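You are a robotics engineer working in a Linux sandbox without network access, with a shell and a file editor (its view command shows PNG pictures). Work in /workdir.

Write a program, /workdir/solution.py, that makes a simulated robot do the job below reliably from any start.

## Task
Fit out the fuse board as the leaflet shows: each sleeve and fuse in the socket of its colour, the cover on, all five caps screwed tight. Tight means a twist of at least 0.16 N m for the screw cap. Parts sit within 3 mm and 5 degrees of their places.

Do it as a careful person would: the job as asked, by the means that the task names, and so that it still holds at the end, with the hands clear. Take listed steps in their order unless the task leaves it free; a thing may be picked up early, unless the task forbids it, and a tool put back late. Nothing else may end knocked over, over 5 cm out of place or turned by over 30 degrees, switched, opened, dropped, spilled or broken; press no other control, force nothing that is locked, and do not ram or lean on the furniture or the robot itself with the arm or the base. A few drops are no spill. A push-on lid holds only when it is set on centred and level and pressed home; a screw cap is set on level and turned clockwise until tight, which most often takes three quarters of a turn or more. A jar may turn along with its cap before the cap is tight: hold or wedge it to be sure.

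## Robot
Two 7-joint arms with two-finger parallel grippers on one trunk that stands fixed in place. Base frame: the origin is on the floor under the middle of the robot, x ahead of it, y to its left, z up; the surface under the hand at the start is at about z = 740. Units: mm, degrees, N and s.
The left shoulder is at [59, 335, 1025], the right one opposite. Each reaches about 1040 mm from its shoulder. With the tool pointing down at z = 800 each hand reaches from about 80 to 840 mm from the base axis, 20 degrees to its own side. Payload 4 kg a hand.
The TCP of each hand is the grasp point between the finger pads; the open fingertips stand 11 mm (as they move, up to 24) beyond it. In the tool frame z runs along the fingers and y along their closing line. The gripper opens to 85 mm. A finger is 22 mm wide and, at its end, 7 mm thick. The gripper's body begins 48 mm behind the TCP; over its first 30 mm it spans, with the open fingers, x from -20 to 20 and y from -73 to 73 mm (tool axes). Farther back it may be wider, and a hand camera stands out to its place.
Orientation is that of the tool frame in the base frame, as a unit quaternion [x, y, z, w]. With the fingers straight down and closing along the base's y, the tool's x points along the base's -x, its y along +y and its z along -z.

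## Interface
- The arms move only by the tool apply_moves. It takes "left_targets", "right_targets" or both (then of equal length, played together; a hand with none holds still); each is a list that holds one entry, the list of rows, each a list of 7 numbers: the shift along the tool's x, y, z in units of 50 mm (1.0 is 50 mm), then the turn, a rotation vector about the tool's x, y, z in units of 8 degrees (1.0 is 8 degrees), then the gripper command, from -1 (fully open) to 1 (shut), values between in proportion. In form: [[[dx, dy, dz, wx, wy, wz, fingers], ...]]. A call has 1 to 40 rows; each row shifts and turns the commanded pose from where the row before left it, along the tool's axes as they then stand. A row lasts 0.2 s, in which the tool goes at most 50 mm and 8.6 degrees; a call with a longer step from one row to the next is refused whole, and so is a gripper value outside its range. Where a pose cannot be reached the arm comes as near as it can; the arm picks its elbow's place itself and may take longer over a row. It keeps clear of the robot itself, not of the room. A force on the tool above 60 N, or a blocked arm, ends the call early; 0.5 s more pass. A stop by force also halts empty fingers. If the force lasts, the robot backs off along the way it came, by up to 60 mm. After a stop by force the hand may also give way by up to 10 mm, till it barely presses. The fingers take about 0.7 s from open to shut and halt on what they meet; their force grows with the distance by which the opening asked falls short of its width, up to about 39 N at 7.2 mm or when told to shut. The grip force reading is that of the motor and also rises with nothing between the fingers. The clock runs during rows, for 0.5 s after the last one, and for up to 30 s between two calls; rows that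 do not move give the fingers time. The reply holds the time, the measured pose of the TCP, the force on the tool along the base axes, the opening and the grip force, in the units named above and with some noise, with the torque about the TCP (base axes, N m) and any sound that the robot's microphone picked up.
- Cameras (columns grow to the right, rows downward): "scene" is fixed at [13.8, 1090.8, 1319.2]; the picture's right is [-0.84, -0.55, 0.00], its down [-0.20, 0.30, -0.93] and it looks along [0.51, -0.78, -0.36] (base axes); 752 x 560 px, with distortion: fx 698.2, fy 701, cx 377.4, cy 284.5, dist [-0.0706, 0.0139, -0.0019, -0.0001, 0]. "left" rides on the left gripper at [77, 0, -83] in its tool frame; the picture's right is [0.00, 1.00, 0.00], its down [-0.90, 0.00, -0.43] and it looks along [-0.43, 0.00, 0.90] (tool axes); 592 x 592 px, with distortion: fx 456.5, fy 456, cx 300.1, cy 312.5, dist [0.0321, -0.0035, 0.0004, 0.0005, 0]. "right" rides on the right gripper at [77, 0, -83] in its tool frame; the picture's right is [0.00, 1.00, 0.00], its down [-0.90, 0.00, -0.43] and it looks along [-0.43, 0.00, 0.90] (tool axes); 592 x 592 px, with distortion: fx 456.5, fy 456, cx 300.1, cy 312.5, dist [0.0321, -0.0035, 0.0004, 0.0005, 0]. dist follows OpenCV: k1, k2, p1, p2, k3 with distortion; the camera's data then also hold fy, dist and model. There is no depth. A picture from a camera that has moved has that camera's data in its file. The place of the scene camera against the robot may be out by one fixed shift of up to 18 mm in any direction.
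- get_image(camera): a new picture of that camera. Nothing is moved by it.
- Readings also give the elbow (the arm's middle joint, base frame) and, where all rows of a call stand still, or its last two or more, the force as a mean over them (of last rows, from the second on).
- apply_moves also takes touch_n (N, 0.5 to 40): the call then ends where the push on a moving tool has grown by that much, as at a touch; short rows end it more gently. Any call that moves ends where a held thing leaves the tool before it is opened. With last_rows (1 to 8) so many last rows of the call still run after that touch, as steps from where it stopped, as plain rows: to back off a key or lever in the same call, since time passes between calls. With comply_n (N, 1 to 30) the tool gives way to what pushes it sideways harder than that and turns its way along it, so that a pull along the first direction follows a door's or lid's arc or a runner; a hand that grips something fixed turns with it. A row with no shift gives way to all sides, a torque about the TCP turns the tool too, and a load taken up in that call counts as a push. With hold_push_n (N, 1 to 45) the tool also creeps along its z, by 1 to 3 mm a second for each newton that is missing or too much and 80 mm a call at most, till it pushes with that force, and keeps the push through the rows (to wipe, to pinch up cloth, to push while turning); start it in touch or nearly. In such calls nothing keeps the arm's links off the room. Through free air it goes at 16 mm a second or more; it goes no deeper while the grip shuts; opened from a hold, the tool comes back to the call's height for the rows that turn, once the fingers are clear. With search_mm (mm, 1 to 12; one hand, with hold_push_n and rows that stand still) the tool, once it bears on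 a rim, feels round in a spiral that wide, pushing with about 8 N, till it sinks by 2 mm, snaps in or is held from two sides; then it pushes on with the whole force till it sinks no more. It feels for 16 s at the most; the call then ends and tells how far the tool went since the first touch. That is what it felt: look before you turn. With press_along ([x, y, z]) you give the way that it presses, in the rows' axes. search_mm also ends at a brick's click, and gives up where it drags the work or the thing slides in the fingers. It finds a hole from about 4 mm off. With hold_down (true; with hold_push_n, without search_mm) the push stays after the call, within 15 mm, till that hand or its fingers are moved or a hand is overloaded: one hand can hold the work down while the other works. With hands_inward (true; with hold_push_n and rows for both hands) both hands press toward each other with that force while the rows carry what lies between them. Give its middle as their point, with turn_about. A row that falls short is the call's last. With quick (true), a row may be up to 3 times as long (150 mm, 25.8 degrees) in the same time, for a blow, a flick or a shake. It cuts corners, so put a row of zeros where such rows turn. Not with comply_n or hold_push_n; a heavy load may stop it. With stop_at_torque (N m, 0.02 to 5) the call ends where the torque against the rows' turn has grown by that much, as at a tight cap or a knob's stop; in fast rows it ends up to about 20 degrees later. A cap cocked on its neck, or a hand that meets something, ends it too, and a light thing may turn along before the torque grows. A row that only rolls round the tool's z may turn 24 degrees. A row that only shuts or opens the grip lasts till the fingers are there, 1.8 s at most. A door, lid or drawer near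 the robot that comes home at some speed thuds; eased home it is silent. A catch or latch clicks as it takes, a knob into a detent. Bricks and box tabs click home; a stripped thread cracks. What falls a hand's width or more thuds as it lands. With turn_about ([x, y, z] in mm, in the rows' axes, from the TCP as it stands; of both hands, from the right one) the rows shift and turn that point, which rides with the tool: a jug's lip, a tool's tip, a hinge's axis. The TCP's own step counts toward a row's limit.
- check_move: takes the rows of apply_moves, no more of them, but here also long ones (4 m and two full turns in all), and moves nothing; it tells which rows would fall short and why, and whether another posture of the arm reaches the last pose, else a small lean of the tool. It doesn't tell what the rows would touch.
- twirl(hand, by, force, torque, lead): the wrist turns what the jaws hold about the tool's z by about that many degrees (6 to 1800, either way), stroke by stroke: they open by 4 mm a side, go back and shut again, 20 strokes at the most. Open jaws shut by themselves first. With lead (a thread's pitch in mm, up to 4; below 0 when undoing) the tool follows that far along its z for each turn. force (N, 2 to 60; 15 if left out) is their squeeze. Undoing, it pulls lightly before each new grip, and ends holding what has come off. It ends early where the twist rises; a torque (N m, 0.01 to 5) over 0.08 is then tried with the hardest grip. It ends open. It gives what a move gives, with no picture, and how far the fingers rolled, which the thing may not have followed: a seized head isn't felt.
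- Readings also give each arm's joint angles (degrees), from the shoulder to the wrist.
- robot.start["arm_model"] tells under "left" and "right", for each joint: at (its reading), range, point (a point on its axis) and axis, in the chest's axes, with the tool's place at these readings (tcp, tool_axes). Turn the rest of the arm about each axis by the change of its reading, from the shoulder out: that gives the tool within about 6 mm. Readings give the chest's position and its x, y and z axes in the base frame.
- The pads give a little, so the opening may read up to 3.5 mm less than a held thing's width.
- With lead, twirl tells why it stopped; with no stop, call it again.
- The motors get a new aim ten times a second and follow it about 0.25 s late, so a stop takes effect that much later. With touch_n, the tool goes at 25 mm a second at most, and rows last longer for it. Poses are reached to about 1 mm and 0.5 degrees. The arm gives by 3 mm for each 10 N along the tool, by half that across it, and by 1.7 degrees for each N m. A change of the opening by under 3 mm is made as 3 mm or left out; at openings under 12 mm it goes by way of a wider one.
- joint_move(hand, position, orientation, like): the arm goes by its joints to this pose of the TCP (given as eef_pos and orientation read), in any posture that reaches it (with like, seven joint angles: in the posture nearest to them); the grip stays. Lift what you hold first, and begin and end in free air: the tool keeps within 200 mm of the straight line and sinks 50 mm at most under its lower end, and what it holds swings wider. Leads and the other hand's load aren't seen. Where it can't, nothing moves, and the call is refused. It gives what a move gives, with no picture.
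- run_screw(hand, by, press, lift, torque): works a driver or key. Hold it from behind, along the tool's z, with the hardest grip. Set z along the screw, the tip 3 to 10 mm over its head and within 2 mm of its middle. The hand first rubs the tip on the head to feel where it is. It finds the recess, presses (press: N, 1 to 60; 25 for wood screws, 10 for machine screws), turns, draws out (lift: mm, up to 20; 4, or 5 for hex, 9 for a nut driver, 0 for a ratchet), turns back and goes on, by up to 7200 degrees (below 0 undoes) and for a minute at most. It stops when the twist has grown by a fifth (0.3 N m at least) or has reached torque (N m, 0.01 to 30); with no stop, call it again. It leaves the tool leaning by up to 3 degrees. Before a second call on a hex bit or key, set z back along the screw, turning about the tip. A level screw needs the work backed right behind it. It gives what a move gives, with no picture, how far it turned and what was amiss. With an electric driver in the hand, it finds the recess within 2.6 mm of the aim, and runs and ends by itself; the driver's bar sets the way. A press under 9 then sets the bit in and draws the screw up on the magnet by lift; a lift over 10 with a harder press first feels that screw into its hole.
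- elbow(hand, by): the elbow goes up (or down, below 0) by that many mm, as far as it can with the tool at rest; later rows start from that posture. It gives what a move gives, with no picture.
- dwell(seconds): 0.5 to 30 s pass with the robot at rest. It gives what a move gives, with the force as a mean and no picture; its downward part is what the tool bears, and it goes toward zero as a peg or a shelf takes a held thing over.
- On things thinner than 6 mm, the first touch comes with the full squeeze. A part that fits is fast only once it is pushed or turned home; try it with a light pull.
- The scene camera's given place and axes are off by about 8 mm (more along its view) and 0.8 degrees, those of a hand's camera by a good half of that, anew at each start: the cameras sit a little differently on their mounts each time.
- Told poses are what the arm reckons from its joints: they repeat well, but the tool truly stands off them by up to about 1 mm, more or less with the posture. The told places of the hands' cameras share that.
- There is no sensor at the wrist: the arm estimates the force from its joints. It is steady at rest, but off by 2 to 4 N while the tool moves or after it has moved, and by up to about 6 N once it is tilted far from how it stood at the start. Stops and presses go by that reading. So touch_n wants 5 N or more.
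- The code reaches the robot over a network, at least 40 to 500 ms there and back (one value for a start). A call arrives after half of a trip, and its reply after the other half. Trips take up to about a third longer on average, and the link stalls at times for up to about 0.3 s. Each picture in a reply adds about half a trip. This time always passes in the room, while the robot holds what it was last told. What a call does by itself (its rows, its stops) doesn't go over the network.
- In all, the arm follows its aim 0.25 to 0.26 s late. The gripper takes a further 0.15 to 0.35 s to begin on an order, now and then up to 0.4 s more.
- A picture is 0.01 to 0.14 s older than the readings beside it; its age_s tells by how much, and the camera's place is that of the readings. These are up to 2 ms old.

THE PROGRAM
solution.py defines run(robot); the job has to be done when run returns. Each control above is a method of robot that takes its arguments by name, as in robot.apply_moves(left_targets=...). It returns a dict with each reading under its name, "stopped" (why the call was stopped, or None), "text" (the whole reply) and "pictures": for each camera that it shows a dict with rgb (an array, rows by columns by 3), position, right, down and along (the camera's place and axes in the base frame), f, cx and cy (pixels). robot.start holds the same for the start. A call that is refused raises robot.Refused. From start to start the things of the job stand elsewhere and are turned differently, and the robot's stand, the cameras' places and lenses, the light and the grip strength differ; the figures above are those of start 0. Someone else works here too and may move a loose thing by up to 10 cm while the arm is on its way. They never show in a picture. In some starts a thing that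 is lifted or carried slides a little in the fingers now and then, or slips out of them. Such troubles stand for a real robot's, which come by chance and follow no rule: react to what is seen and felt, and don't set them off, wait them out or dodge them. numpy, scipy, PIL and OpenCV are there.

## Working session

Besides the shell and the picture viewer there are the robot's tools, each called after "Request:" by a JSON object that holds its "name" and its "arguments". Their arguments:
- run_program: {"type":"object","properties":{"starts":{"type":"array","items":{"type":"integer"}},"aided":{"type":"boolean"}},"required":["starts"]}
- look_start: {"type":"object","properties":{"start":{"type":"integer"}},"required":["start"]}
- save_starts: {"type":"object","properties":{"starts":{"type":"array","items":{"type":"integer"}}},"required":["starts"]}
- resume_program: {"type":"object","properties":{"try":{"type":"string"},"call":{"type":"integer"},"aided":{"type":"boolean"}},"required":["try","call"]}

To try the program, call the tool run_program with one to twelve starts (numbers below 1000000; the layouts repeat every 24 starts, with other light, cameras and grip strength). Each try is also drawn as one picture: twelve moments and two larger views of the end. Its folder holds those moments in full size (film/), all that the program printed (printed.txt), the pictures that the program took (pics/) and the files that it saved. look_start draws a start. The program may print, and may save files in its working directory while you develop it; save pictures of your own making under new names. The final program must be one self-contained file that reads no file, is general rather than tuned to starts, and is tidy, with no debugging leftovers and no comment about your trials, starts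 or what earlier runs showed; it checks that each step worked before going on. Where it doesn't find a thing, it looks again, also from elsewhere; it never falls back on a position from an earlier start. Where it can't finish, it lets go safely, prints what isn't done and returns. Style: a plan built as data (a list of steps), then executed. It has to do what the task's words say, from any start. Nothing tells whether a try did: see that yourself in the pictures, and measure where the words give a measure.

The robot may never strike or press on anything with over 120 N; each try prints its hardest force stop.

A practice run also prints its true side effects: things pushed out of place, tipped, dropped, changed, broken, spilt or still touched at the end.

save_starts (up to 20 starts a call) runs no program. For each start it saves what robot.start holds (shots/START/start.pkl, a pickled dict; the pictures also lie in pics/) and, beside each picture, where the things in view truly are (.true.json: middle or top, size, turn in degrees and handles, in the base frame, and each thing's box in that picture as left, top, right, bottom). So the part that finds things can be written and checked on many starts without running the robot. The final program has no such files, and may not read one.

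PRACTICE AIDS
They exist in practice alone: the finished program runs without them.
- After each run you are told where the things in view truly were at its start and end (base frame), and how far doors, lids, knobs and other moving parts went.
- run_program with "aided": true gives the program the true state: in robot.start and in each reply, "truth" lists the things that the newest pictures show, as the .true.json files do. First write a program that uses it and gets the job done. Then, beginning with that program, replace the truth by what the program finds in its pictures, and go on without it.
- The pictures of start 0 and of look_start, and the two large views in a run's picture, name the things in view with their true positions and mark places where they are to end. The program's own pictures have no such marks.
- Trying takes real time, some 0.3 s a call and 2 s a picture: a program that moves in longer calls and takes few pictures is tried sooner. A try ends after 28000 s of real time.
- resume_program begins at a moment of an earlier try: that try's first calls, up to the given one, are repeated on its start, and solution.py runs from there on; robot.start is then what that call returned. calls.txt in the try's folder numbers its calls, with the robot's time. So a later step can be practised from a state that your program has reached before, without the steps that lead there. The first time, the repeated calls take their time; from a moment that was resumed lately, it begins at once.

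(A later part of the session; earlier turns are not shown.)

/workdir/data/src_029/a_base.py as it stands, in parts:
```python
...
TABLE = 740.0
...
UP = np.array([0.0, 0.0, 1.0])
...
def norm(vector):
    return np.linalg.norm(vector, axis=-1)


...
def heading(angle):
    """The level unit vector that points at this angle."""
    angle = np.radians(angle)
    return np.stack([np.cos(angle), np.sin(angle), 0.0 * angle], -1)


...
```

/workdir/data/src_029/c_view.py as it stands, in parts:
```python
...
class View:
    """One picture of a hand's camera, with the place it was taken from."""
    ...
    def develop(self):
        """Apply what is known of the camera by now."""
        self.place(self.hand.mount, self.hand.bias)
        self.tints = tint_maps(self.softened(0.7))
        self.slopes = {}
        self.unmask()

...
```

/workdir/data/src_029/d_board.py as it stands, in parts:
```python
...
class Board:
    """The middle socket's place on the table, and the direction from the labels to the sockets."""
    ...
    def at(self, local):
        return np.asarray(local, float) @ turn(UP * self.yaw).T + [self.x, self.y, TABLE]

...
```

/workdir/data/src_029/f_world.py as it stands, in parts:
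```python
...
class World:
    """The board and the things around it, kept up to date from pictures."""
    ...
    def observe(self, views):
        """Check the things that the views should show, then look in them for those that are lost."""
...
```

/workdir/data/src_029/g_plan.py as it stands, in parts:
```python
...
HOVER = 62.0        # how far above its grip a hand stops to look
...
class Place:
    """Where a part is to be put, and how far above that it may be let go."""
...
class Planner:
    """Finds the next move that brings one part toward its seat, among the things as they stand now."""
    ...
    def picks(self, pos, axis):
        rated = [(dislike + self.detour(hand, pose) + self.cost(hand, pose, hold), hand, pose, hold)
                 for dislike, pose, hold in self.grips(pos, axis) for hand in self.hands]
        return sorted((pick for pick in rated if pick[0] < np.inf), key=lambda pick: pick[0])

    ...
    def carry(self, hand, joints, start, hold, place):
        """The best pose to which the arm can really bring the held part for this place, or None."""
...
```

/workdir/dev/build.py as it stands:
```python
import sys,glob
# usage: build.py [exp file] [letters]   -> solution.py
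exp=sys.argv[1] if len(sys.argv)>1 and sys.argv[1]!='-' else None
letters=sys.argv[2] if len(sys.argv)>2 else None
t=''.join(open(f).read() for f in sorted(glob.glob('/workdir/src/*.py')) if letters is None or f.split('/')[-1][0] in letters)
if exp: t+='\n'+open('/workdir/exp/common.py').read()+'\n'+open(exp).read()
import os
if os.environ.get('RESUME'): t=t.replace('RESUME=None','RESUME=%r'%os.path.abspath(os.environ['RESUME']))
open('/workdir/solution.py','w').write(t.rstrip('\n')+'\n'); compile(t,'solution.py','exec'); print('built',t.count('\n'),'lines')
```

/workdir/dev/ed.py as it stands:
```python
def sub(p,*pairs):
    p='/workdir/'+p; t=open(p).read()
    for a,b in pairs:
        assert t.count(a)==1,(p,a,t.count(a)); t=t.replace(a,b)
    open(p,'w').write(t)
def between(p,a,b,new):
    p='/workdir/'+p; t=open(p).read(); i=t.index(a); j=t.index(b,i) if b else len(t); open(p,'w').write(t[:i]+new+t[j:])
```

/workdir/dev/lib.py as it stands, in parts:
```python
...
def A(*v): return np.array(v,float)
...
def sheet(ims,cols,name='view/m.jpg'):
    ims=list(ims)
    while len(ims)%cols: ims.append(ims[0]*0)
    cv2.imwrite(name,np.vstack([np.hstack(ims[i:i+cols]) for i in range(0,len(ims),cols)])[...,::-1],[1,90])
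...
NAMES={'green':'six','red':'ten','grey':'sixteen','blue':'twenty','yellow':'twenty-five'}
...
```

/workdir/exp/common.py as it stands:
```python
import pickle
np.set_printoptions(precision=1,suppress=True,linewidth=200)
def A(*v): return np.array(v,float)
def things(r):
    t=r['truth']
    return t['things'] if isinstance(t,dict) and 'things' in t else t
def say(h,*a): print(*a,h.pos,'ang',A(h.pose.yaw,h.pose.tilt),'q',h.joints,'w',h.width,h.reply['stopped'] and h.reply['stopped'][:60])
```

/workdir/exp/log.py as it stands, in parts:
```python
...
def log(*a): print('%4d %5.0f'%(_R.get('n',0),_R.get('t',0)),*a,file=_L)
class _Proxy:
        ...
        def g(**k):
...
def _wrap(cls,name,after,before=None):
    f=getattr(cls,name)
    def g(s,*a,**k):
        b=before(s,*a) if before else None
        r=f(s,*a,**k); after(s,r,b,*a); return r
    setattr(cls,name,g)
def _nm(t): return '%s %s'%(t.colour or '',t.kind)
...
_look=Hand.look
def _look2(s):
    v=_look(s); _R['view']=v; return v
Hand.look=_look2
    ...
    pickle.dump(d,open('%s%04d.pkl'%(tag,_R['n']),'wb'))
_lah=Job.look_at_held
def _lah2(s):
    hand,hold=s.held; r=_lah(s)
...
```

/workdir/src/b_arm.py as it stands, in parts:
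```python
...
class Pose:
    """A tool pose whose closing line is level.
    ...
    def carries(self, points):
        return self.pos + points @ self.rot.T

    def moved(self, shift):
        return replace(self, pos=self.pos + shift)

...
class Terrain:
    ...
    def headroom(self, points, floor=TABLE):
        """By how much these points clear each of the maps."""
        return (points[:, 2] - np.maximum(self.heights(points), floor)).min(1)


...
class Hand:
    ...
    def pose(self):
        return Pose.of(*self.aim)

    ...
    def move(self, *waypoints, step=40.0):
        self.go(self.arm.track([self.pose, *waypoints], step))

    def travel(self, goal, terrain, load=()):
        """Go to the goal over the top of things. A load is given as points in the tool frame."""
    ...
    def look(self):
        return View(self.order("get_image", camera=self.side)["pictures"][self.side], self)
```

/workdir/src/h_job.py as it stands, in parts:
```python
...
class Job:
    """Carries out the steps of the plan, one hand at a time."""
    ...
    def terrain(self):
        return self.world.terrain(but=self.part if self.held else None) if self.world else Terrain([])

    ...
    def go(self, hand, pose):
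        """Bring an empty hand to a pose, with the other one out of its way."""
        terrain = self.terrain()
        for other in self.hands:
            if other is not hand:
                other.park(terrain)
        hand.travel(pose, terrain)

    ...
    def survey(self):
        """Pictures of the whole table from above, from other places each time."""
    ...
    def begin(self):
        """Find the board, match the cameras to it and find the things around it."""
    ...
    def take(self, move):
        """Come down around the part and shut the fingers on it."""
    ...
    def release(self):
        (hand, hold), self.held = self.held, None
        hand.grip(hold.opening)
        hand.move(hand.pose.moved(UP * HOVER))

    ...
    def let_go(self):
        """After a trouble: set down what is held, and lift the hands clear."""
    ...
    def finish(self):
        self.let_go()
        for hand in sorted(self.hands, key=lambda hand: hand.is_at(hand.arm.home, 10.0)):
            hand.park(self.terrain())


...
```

View /workdir/runs/030_start97/film.png

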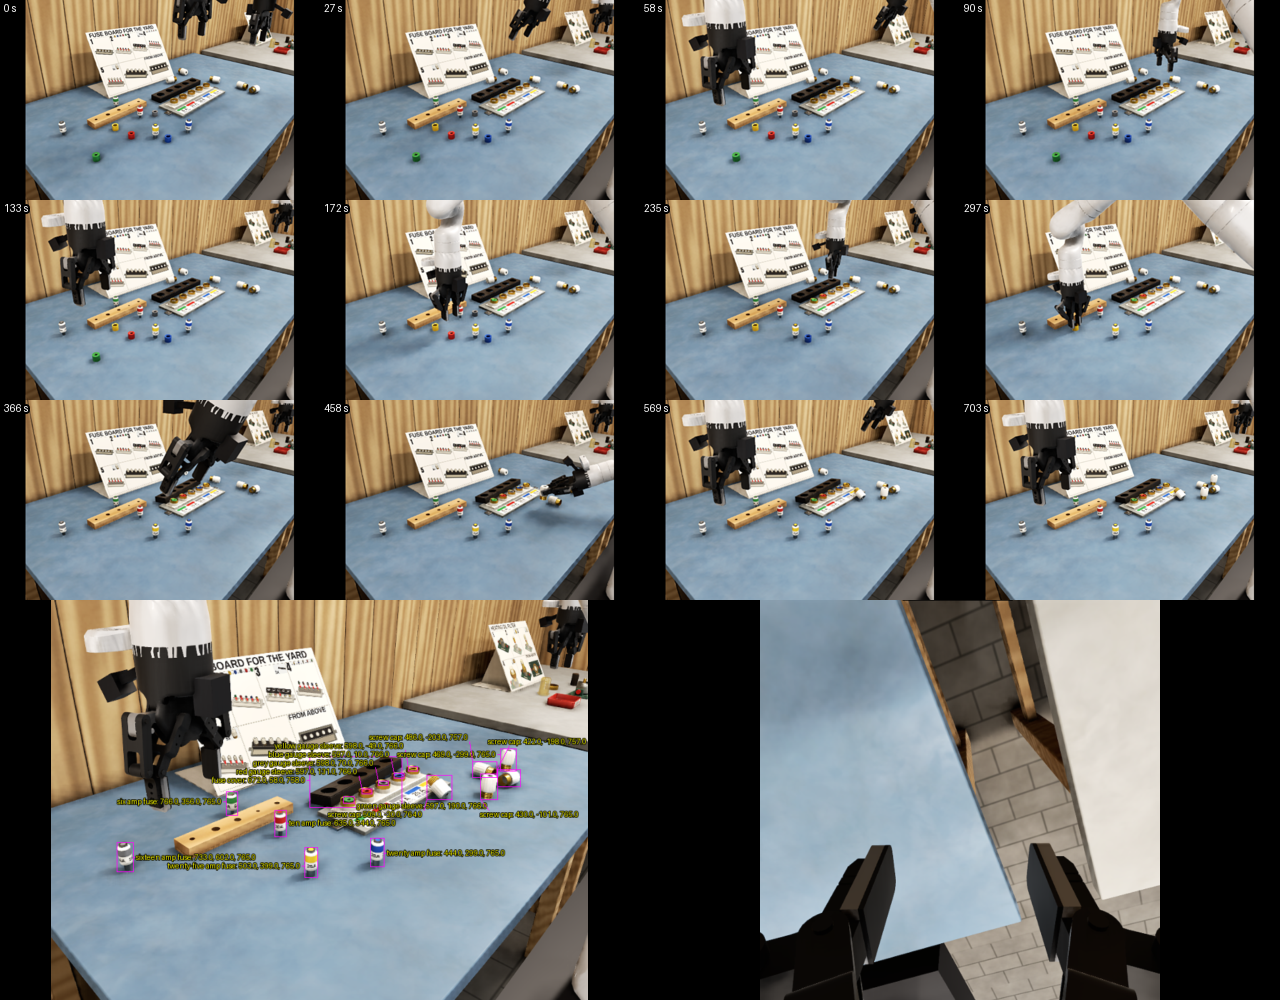

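```bash
cd /workdir; df -h . | tail -1; du -sh runs data; 
python - <<'E'
exec(open('/workdir/dev/ed.py').read())
sub('exp/log.py',("_lah=Job.look_at_held\n",'''def _vrec(v):
    h=v.hand; d={a:getattr(v,a) for a in 'told_pos told_rot focal centre lens fingers size'.split()}
    d.update(png=cv2.imencode('.png',v.raw)[1],mount=h.mount,bias=h.bias,gains=h.gains,side=h.side,truth=getattr(v,'truth',None)); return d
def _dump_survey(W,views,*a):
    if len(views)>1 and any(t.pos is not None for t in W.things):
        pickle.dump(dict(views=[_vrec(v) for v in views],top=W.top,board=(W.board.x,W.board.y,W.board.yaw),things=[(t.pos,t.axis,t.fitted) for t in W.things]),open('survey%04d.pkl'%_R['n'],'wb'))
_wrap(World,'observe',lambda *a:None,_dump_survey)
_lah=Job.look_at_held
'''),("v=_look(s); _R['view']=v; return v","v=_look(s); _R['view']=v; v.truth=_R.get('truth'); return v"))
E
cat > exp/drop.py <<'E'
exec(open('/workdir/exp/log.py').read())
# experiment: drop parts around the board's edges and record surveys
def _drops(job,robot):
    W=job.world; rng=np.random.default_rng(int(abs(W.cover.pos[0]*100)))
    def spots():
        S=[(-80+rng.uniform(-8,8),y) for y in (-120,0,120)]+[(43+rng.uniform(-12,5),y) for y in (-100,100)]+[(rng.uniform(-60,0),165*s+rng.uniform(-8,8)) for s in (-1,1)]+[(rng.uniform(-28,28),y+rng.uniform(-20,20)) for y in (-60,60)]
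        return [S[k] for k in rng.permutation(len(S))]
    def drop(part,xy,axis):
        job.part=part
        for k in range(2):
            P=Planner(W,job.hands,part); pl=Place(W.board.at([*xy,75.0]),axis,either_way=True)
            m=P.move(P.picks(part.pos,part.axis),pl)
            if not m: return False
            if k==0:
                m.hand.opening=m.hold.opening; job.go(m.hand,m.pick.moved(UP*HOVER)); W.observe([m.hand.look()])
                if part.pos is None: return False
        job.take(m); hand,hold=job.held; pose=P.carry(hand,hand.joints,hand.pose,hold,pl)
        load=P.load(hold); room=P.terrain.headroom(pose.carries(load[0]),TABLE+36)[0]
        hand.travel(pose.moved(UP*(rng.uniform(8,25)-room)),P.terrain,load)
        job.release(); part.pos=None; log('dropped',_nm(part),xy); return True
    def close():
        mid=W.board.at([0,0,0]); out=[]
        for y in (-120,0,120):
            h=job.hands[y<0]; job.go(h,Pose(W.board.at([-30,y,150]),0.)); out.append(h.look())
        return out
    def attempt(*a):
        try: return drop(*a)
        except Trouble as t: log('trouble',t); job.let_go()
    if MODE=='cover':
        for k in range(4):
            if W.cover.pos is None: break
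            if not attempt(W.cover,(rng.uniform(-70,70),rng.uniform(-120,120)),heading(W.board.yaw+90+rng.normal()*15)): break
            W.observe(job.survey())
    else:
        S=spots(); parts=W.caps[:4]+[list(W.fuses.values())[k] for k in rng.permutation(5)[:2]]+[list(W.sleeves.values())[k] for k in rng.permutation(5)[:2]]
        for part in parts:
            if part.pos is None: continue
            for k in range(4):
                axis=heading(rng.uniform(0,360)) if k<2 or part.kind=='cap' else UP
                if part.pos is None or attempt(part,S[0],axis): break
            S.pop(0)
        W.observe(job.survey())
MODE='parts'
def _run(robot):
    job=Job(robot); job.begin(); _drops(job,robot); job.finish()
E
python dev/build.py exp/drop.py
```

```text
/dev/vda        252G  5.5G   76G   7% /
4.0G	runs
12M	data
built 1688 lines
```

Request:
{"name": "run_program", "arguments": {"starts": [1,2,5,8,11], "aided": true}}

```text
start 1: the program ran to its end; ended at 413 s after 154 calls; force stops 0; side effects: screwf cap broken; picture: runs/031_start1/film.png
truly, at the start (base frame, mm): fuse cover middle [690.0, 50.0, 752.0], turned -90.0 degrees; green gauge sleeve middle [547.0, 597.0, 749.0], turned 26.0 degrees; six amp fuse middle [766.0, 355.0, 765.0], turned -60.0 degrees; red gauge sleeve middle [559.0, 454.0, 749.0], turned -174.0 degrees; ten amp fuse middle [635.0, 344.0, 765.0], turned -142.0 degrees; grey gauge sleeve middle [607.0, 293.0, 749.0], turned 36.0 degrees; sixteen amp fuse middle [733.0, 601.0, 765.0], turned -161.0 degrees; blue gauge sleeve middle [460.0, 384.0, 749.0], turned 78.0 degrees; twenty amp fuse middle [444.0, 299.0, 765.0], turned -38.0 degrees; yellow gauge sleeve middle [636.0, 460.0, 749.0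], turned 73.0 degrees; twenty-five amp fuse middle [503.0, 399.0, 765.0], turned -125.0 degrees; screw cap middle [628.0, -180.0, 757.0], turned 150.0 degrees; screw cap middle [824.0, -162.0, 757.0], turned 129.0 degrees; screw cap middle [421.0, -198.0, 757.0], turned -146.0 degrees; screw cap middle [485.0, -203.0, 757.0], turned -49.0 degrees; screw cap middle [785.0, -14.0, 757.0], turned 28.0 degrees
truly, at the end (base frame, mm): fuse cover middle [700.0, 51.0, 752.0], turned -88.0 degrees; green gauge sleeve middle [538.0, 151.0, 760.0], turned 117.0 degrees; six amp fuse middle [435.0, -42.0, 751.0], turned -103.0 degrees; red gauge sleeve middle [661.0, 40.0, 751.0], turned 171.0 degrees; ten amp fuse middle [635.0, 344.0, 765.0], turned -142.0 degrees; grey gauge sleeve middle [607.0, 293.0, 749.0], turned 36.0 degrees; sixteen amp fuse middle [733.0, 601.0, 765.0], turned -161.0 degrees; blue gauge sleeve middle [460.0, 384.0, 749.0], turned 78.0 degrees; twenty amp fuse middle [444.0, 299.0, 765.0], turned -38.0 degrees; yellow gauge sleeve middle [636.0, 460.0, 749.0], turned 73.0 degrees; twenty-five amp fuse middle [655.0, 174.0, 766.0], turned 39.0 degrees; screw cap middle [824.0, -162.0, 757.0], turned 129.0 degrees; screw cap middle [657.0, -30.0, 757.0], turned 2.0 degrees; screw cap middle [553.0, -120.0, 758.0], turned -43.0 degrees; screw cap middle [324.0, -29.0, 757.0], turned -55.0 degrees; fuse holder middle [710.0, 385.0, 751.0], turned -90.0 degrees

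start 2: the program ran to its end; ended at 413 s after 159 calls; force stops 0; side effects: none; picture: runs/031_start2/film.png
truly, at the start (base frame, mm): fuse cover middle [387.0, -154.0, 752.0], turned 97.0 degrees; green gauge sleeve middle [656.0, 327.0, 749.0], turned 24.0 degrees; six amp fuse middle [604.0, 341.0, 765.0], turned 91.0 degrees; red gauge sleeve middle [787.0, 23.0, 749.0], turned -5.0 degrees; ten amp fuse middle [633.0, 180.0, 765.0], turned 3.0 degrees; grey gauge sleeve middle [553.0, 251.0, 749.0], turned -20.0 degrees; sixteen amp fuse middle [708.0, -136.0, 765.0], turned 50.0 degrees; blue gauge sleeve middle [569.0, 142.0, 749.0], turned 136.0 degrees; twenty amp fuse middle [808.0, 177.0, 765.0], turned -175.0 degrees; yellow gauge sleeve middle [590.0, 451.0, 749.0], turned -132.0 degrees; twenty-five amp fuse middle [794.0, 338.0, 750.0], turned 88.0 degrees; screw cap middle [763.0, -252.0, 757.0], turned 26.0 degrees; screw cap middle [725.0, -443.0, 757.0], turned -41.0 degrees; screw cap middle [783.0, -339.0, 757.0], turned 141.0 degrees; screw cap middle [514.0, -333.0, 757.0], turned -44.0 degrees; screw cap middle [733.0, -76.0, 757.0], turned -72.0 degrees
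truly, at the end (base frame, mm): fuse cover middle [385.0, -154.0, 752.0], turned 96.0 degrees; green gauge sleeve middle [659.0, 37.0, 749.0], turned 107.0 degrees; six amp fuse middle [604.0, 341.0, 765.0], turned 91.0 degrees; red gauge sleeve middle [787.0, 23.0, 749.0], turned -5.0 degrees; ten amp fuse middle [460.0, 79.0, 751.0], turned -12.0 degrees; grey gauge sleeve middle [553.0, 251.0, 749.0], turned -20.0 degrees; sixteen amp fuse middle [494.0, -274.0, 751.0], turned 46.0 degrees; blue gauge sleeve middle [658.0, -64.0, 750.0], turned -85.0 degrees; twenty amp fuse middle [808.0, 177.0, 765.0], turned -175.0 degrees; yellow gauge sleeve middle [590.0, 451.0, 749.0], turned -132.0 degrees; twenty-five amp fuse middle [794.0, 338.0, 750.0], turned 88.0 degrees; screw cap middle [756.0, -173.0, 757.0], turned -87.0 degrees; screw cap middle [458.0, -287.0, 765.0], turned 66.0 degrees; screw cap middle [783.0, -339.0, 757.0], turned 141.0 degrees; screw cap middle [438.0, -220.0, 757.0], turned -162.0 degrees; screw cap middle [634.0, 216.0, 757.0], turned 31.0 degrees

start 5: the program ran to its end; ended at 407 s after 148 calls; force stops 0; side effects: none; picture: runs/031_start5/film.png
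truly, at the start (base frame, mm): fuse cover middle [700.0, -100.0, 752.0], turned -86.0 degrees; green gauge sleeve middle [635.0, 174.0, 749.0], turned 149.0 degrees; six amp fuse middle [582.0, 189.0, 765.0], turned 70.0 degrees; red gauge sleeve middle [820.0, 243.0, 749.0], turned -87.0 degrees; ten amp fuse middle [650.0, 363.0, 765.0], turned 98.0 degrees; grey gauge sleeve middle [418.0, -26.0, 749.0], turned -72.0 degrees; sixteen amp fuse middle [776.0, 64.0, 765.0], turned 72.0 degrees; blue gauge sleeve middle [445.0, 160.0, 749.0], turned -168.0 degrees; twenty amp fuse middle [767.0, -200.0, 765.0], turned 44.0 degrees; yellow gauge sleeve middle [485.0, 229.0, 749.0], turned -21.0 degrees; twenty-five amp fuse middle [491.0, 181.0, 765.0], turned 85.0 degrees; screw cap middle [597.0, -356.0, 757.0], turned -65.0 degrees; screw cap middle [483.0, -228.0, 757.0], turned 82.0 degrees; screw cap middle [450.0, -311.0, 757.0], turned -31.0 degrees; screw cap middle [436.0, -116.0, 757.0], turned 39.0 degrees; screw cap middle [567.0, -448.0, 757.0], turned 0.0 degrees
truly, at the end (base frame, mm): fuse cover middle [703.0, -100.0, 752.0], turned -87.0 degrees; green gauge sleeve middle [635.0, 174.0, 749.0], turned 149.0 degrees; six amp fuse middle [582.0, 189.0, 765.0], turned 70.0 degrees; red gauge sleeve middle [474.0, 18.0, 750.0], turned -84.0 degrees; ten amp fuse middle [650.0, 363.0, 765.0], turned 98.0 degrees; grey gauge sleeve middle [469.0, -48.0, 750.0], turned 116.0 degrees; sixteen amp fuse middle [776.0, 64.0, 765.0], turned 72.0 degrees; blue gauge sleeve middle [445.0, 160.0, 749.0], turned -168.0 degrees; twenty amp fuse middle [660.0, -8.0, 751.0], turned 4.0 degrees; yellow gauge sleeve middle [485.0, 229.0, 749.0], turned -21.0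 degrees; twenty-five amp fuse middle [562.0, 101.0, 754.0], turned 51.0 degrees; screw cap middle [583.0, -402.0, 757.0], turned -108.0 degrees; screw cap middle [410.0, -284.0, 757.0], turned 80.0 degrees; screw cap middle [455.0, -332.0, 757.0], turned -76.0 degrees; screw cap middle [552.0, -303.0, 757.0], turned -135.0 degrees

start 8: the program ran to its end; ended at 393 s after 147 calls; force stops 0; side effects: none; picture: runs/031_start8/film.png
truly, at the start (base frame, mm): fuse cover middle [764.0, 85.0, 752.0], turned -75.0 degrees; green gauge sleeve middle [507.0, 475.0, 749.0], turned 86.0 degrees; six amp fuse middle [468.0, 233.0, 765.0], turned -25.0 degrees; red gauge sleeve middle [683.0, 498.0, 749.0], turned -167.0 degrees; ten amp fuse middle [656.0, 339.0, 765.0], turned 37.0 degrees; grey gauge sleeve middle [576.0, 316.0, 749.0], turned -36.0 degrees; sixteen amp fuse middle [502.0, 178.0, 765.0], turned 161.0 degrees; blue gauge sleeve middle [927.0, 391.0, 749.0], turned -9.0 degrees; twenty amp fuse middle [837.0, 329.0, 765.0], turned 34.0 degrees; yellow gauge sleeve middle [412.0, 232.0, 749.0], turned -160.0 degrees; twenty-five amp fuse middle [908.0, 457.0, 765.0], turned 1.0 degrees; screw cap middle [516.0, 27.0, 757.0], turned -180.0 degrees; screw cap middle [612.0, -321.0, 757.0], turned -87.0 degrees; screw cap middle [759.0, -160.0, 757.0], turned -7.0 degrees; screw cap middle [622.0, -228.0, 757.0], turned -54.0 degrees; screw cap middle [623.0, -150.0, 757.0], turned -79.0 degrees
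truly, at the end (base frame, mm): fuse cover middle [769.0, 86.0, 752.0], turned -76.0 degrees; green gauge sleeve middle [490.0, 151.0, 750.0], turned 49.0 degrees; six amp fuse middle [468.0, 233.0, 765.0], turned -25.0 degrees; red gauge sleeve middle [683.0, 498.0, 749.0], turned -167.0 degrees; grey gauge sleeve middle [576.0, 316.0, 749.0], turned -36.0 degrees; sixteen amp fuse middle [502.0, 179.0, 765.0], turned 161.0 degrees; blue gauge sleeve middle [927.0, 391.0, 749.0], turned -9.0 degrees; yellow gauge sleeve middle [588.0, -35.0, 760.0], turned -10.0 degrees; screw cap middle [376.0, 417.0, 757.0], turned -39.0 degrees; screw cap middle [719.0, -120.0, 757.0], turned 37.0 degrees; screw cap middle [610.0, -168.0, 757.0], turned 74.0 degrees; screw cap middle [617.0, -273.0, 757.0], turned -97.0 degrees; screw cap middle [609.0, -223.0, 757.0], turned 82.0 degrees; fuse holder middle [760.0, 385.0, 751.0], turned -90.0 degrees

start 11: the program ran to its end; ended at 367 s after 155 calls; force stops 0; side effects: none; picture: runs/031_start11/film.png
truly, at the start (base frame, mm): fuse cover middle [708.0, -51.0, 752.0], turned -93.0 degrees; green gauge sleeve middle [634.0, 261.0, 749.0], turned -26.0 degrees; six amp fuse middle [747.0, 162.0, 765.0], turned -42.0 degrees; red gauge sleeve middle [798.0, 417.0, 749.0], turned -4.0 degrees; ten amp fuse middle [432.0, 168.0, 765.0], turned 171.0 degrees; grey gauge sleeve middle [641.0, 214.0, 749.0], turned 30.0 degrees; sixteen amp fuse middle [566.0, 254.0, 765.0], turned -135.0 degrees; blue gauge sleeve middle [784.0, 248.0, 749.0], turned 114.0 degrees; twenty amp fuse middle [686.0, 173.0, 765.0], turned -161.0 degrees; yellow gauge sleeve middle [591.0, 383.0, 749.0], turned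 62.0 degrees; twenty-five amp fuse middle [857.0, 294.0, 765.0], turned -56.0 degrees; screw cap middle [800.0, -291.0, 757.0], turned 147.0 degrees; screw cap middle [616.0, -432.0, 757.0], turned -79.0 degrees; screw cap middle [516.0, -269.0, 757.0], turned 46.0 degrees; screw cap middle [481.0, -154.0, 757.0], turned 167.0 degrees; screw cap middle [647.0, -346.0, 757.0], turned 67.0 degrees
truly, at the end (base frame, mm):
```

```bash
cd /workdir; export OMP_NUM_THREADS=1 OPENBLAS_NUM_THREADS=1; for d in runs/031*; do echo $d; grep -E "dropped|trouble|survey|found|SOUND|Trace" $d/log.txt | cut -c1-130; done
cat >> dev/lib.py <<'E'
def load_survey(f):
    """views, world (before the observation), truth list"""
    d=pickle.load(open(f,'rb')); views=[]; tr={}
    for r in d['views']:
        v=View.__new__(View); v.hand=types.SimpleNamespace(**{k:r[k] for k in 'mount bias gains side'.split()}); v.raw=cv2.imdecode(r['png'],1)
        for a in 'told_pos told_rot focal centre lens fingers size'.split(): setattr(v,a,r[a])
        v.develop(); views.append(v)
        for t in r['truth'] or []:
            if not any(u['name']==t['name'] and norm(A(*u['centre'])-t['centre'])<15 for u in tr.values()): tr[len(tr)]=t
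    class V:
        def plan_view(s,g,t): return np.ones(g.shape[:2])
    W=World(Board(*d['board']),[V()]); W.top=d['top']
    for t,(p,a,ft) in zip(W.things,d['things']): t.pos,t.axis,t.fitted=p,a,ft
    return views,W,list(tr.values())
def name_of(t): return {'cap':'screw cap','cover':'fuse cover','fuse':NAMES.get(t.colour,'')+' amp fuse','sleeve':'%s gauge sleeve'%t.colour}.get(t.kind)
E
cat > dev/k1.py <<'E'
exec(open('/workdir/dev/lib.py').read())
ims=[]
for f in sys.argv[1:]:
    views,W,T=load_survey(f)
    print(f,[(t['name'][:9],t['centre'],t['tilt']) for t in T if 'tilt' in t and 2<abs(t['tilt'])<88 or 92<abs(t.get('tilt',0))])
    v=min(views,key=lambda v:norm((v.eye-W.board.at([0,0,0]))[:2])); ims.append(v.raw)
sheet(ims,3)
E
python dev/k1.py runs/031*/survey*.pkl
```

```text
runs/031_start1
  43   114 survey; lost: []
  54   160 dropped  cap (-84.10829675927407, -120)
  65   188 dropped  cap (39.147909682978515, -100)
  75   209 dropped  cap (-52.60708061809361, -159.65679488957704)
  85   230 dropped  cap (-12.627746059851518, 41.48215820006736)
  96   261 dropped green fuse (-84.62236221589899, 0)
  98   266   found green fuse [435.7 -28.4 750.5] [ 1.  -0.1  0. ]
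 106   286 dropped yellow fuse (45.84977575973292, 100)
 116   310 dropped green sleeve (-72.84477787881346, 120)
 126   338 dropped red sleeve (14.32290320165059, -53.784465237752734)
 152   395   found  cap [324.6 -28.3 757. ] [0.8 0.6 0. ]
 152   395   found  cap [657.7 -29.5 757. ] [ 0. -1.  0.]
 152   395   found  cap [ 552.4 -120.1  757. ] [0.6 0.8 0. ]
 152   395   found red sleeve [661.1  40.  750.8] [-0.2 -1.   0. ]
 152   395 survey; lost: [' cap', 'yellow fuse', 'green sleeve']
runs/031_start11
  43   101 survey; lost: []
  53   140 dropped  cap (1.3811050274492054, -54.49418180211237)
  63   158 dropped  cap (43.21332815038946, -100)
  73   177 dropped  cap (37.46985016084646, 100)
  83   196 dropped  cap (-75.4614176890563, 0)
  93   219 dropped grey fuse (-87.59182212348351, -120)
 105   247 dropped green fuse (-33.006054385618356, 158.24695155684034)
 115   270 dropped red sleeve (-76.80651122830524, 120)
 118   280   found red sleeve [466.4 113.7 750.8] [-0.9 -0.5  0. ]
 126   300 dropped grey sleeve (-2.7089348079302837, 70.73092633468704)
 154   355   found  cap [296.6 149.4 757. ] [-0.5 -0.9  0. ]
 154   355   found  cap [638.2 -88.1 767.2] [-0.1  1.   0. ]
 154   355   found  cap [760.8 111.4 765. ] [ 0.  0. -1.]
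 154   355   found green fuse [434.6 275.1 750.5] [0.9 0.4 0. ]
 154   355   found grey sleeve [ 478.7 -129.9  750.8] [ 1.  -0.1  0. ]
 154   355 survey; lost: [' cap', 'grey fuse']
runs/031_start2
  43   109 survey; lost: []
  53   147 dropped  cap (-75.2470162507795, -120)
  64   174 dropped  cap (-30.158093644533736, 164.18100740031974)
  76   203 dropped  cap (40.06425466966367, -100)
  86   223 dropped  cap (-23.931196692232227, -62.02598795935233)
  90   235   found  cap [ 396.2 -454.8  757. ] [-0.4 -0.9  0. ]
  90   235   found  cap [643.3 121.2 757. ] [-0.9 -0.4  0. ]
  90   235   found  cap [ 763.1 -198.3  757. ] [-1.  -0.2  0. ]
  98   254 dropped red fuse (-74.82654323362141, 120)
 109   285 dropped grey fuse (-30.643294421134403, -162.11694561782684)
 121   315 dropped blue sleeve (26.073616491010213, 57.389975575984316)
 131   342 dropped green sleeve (41.229676211032604, 100)
 157   394   found  cap [ 458.  -285.1  765. ] [ 0.  0. -1.]
 157   394   found red fuse [460.7  80.  750.5] [-0.2 -1.   0. ]
 157   394   found grey fuse [ 493.4 -273.8  750.5] [ 0.7 -0.7  0. ]
 157   394   found green sleeve [659.5  37.5 749.5] [0. 0. 1.]
 157   394   found blue sleeve [658.2 -64.8 750.8] [-1.  -0.1  0. ]
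 157   394 survey; lost: []
runs/031_start5
  43   118 survey; lost: []
  53   159 dropped  cap (-48.95567250736118, -171.63883675038133)
  63   181 dropped  cap (-81.93181192979517, -120)
  75   208 dropped  cap (-16.583109022676098, -57.46109119420112)
  85   235 dropped blue fuse (20.211249036042048, 55.12878246035491)
  96   271 dropped yellow fuse (-24.37390778828341, 166.72972979651536)
 106   297 dropped red sleeve (-77.40742667236469, 120)
 110   312   found  cap [ 550.9 -299.8  757. ] [ 0.7 -0.7  0. ]
 110   312   found  cap [ 581.1 -397.4  757. ] [ 1.  -0.3  0. ]
 110   312   found red sleeve [473.7  18.9 750.8] [1.  0.1 0. ]
 118   332 dropped grey sleeve (-78.12718243274588, 0)
 146   394   found  cap [ 410.3 -283.4  757. ] [ 1.  -0.2  0. ]
 146   394   found  cap [ 455.6 -331.7  757. ] [1.  0.3 0. ]
 146   394   found blue fuse [660.7  -7.9 750.5] [-0.1  1.   0. ]
 146   394   found yellow fuse [562.1 100.1 750.5] [-0.9  0.4  0. ]
 146   394   found grey sleeve [469.5 -48.  750.8] [-0.9 -0.4  0. ]
 146   394 survey; lost: [' cap']
runs/031_start8
  43   112 survey; lost: []
  54   159 dropped  cap (-15.859488911393292, 158.7096395742571)
  65   185 dropped  cap (-2.9762562345562955, -158.44200784409824)
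  67   187   found  cap [ 609.5 -223.   757. ] [ 1.  -0.1  0. ]
  69   192   found  cap [ 617.3 -273.5  757. ] [ 1.  -0.1  0. ]
  77   209 dropped  cap (44.221720817098, -100)
  88   240 dropped yellow fuse (47.27273256440952, 100)
  98   266 dropped blue fuse (23.788028317941148, 54.03290190020272)
 109   300 dropped yellow sleeve (-12.787526699092037, -68.79586329266809)
 120   330 dropped green sleeve (-82.53709633030238, 0)
 146   383   found  cap [375.8 416.7 757. ] [0.6 0.8 0. ]
 146   383   found  cap [ 609.5 -168.5  757. ] [ 1.  -0.3  0. ]
 146   383   found  cap [ 719.  -120.1  757. ] [-0.6  0.8  0. ]
 146   383   found blue fuse [708.5 135.9 750.5] [-0.2  1.   0. ]
 146   383   found yellow fuse [704.4 192.  750.5] [ 0.2 -1.   0. ]
 146   383   found green sleeve [489.8 150.8 750.8] [ 0.7 -0.7  0. ]
 146   383 survey; lost: ['yellow sleeve']
runs/031_start1/survey0152.pkl [('twenty-fi', [655.0, 174.0, 766.0], 110), ('screw cap', [-14880.0, 1739.0, -60010.0], 114), ('screw cap', [553.0, -120.0, 758.0], 79)]
runs/031_start11/survey0154.pkl []
runs/031_start2/survey0157.pkl [('screw cap', [458.0, -287.0, 765.0], 180)]
runs/031_start5/survey0146.pkl [('twenty-fi', [562.0, 101.0, 754.0], 102)]
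runs/031_start8/survey0146.pkl []
```

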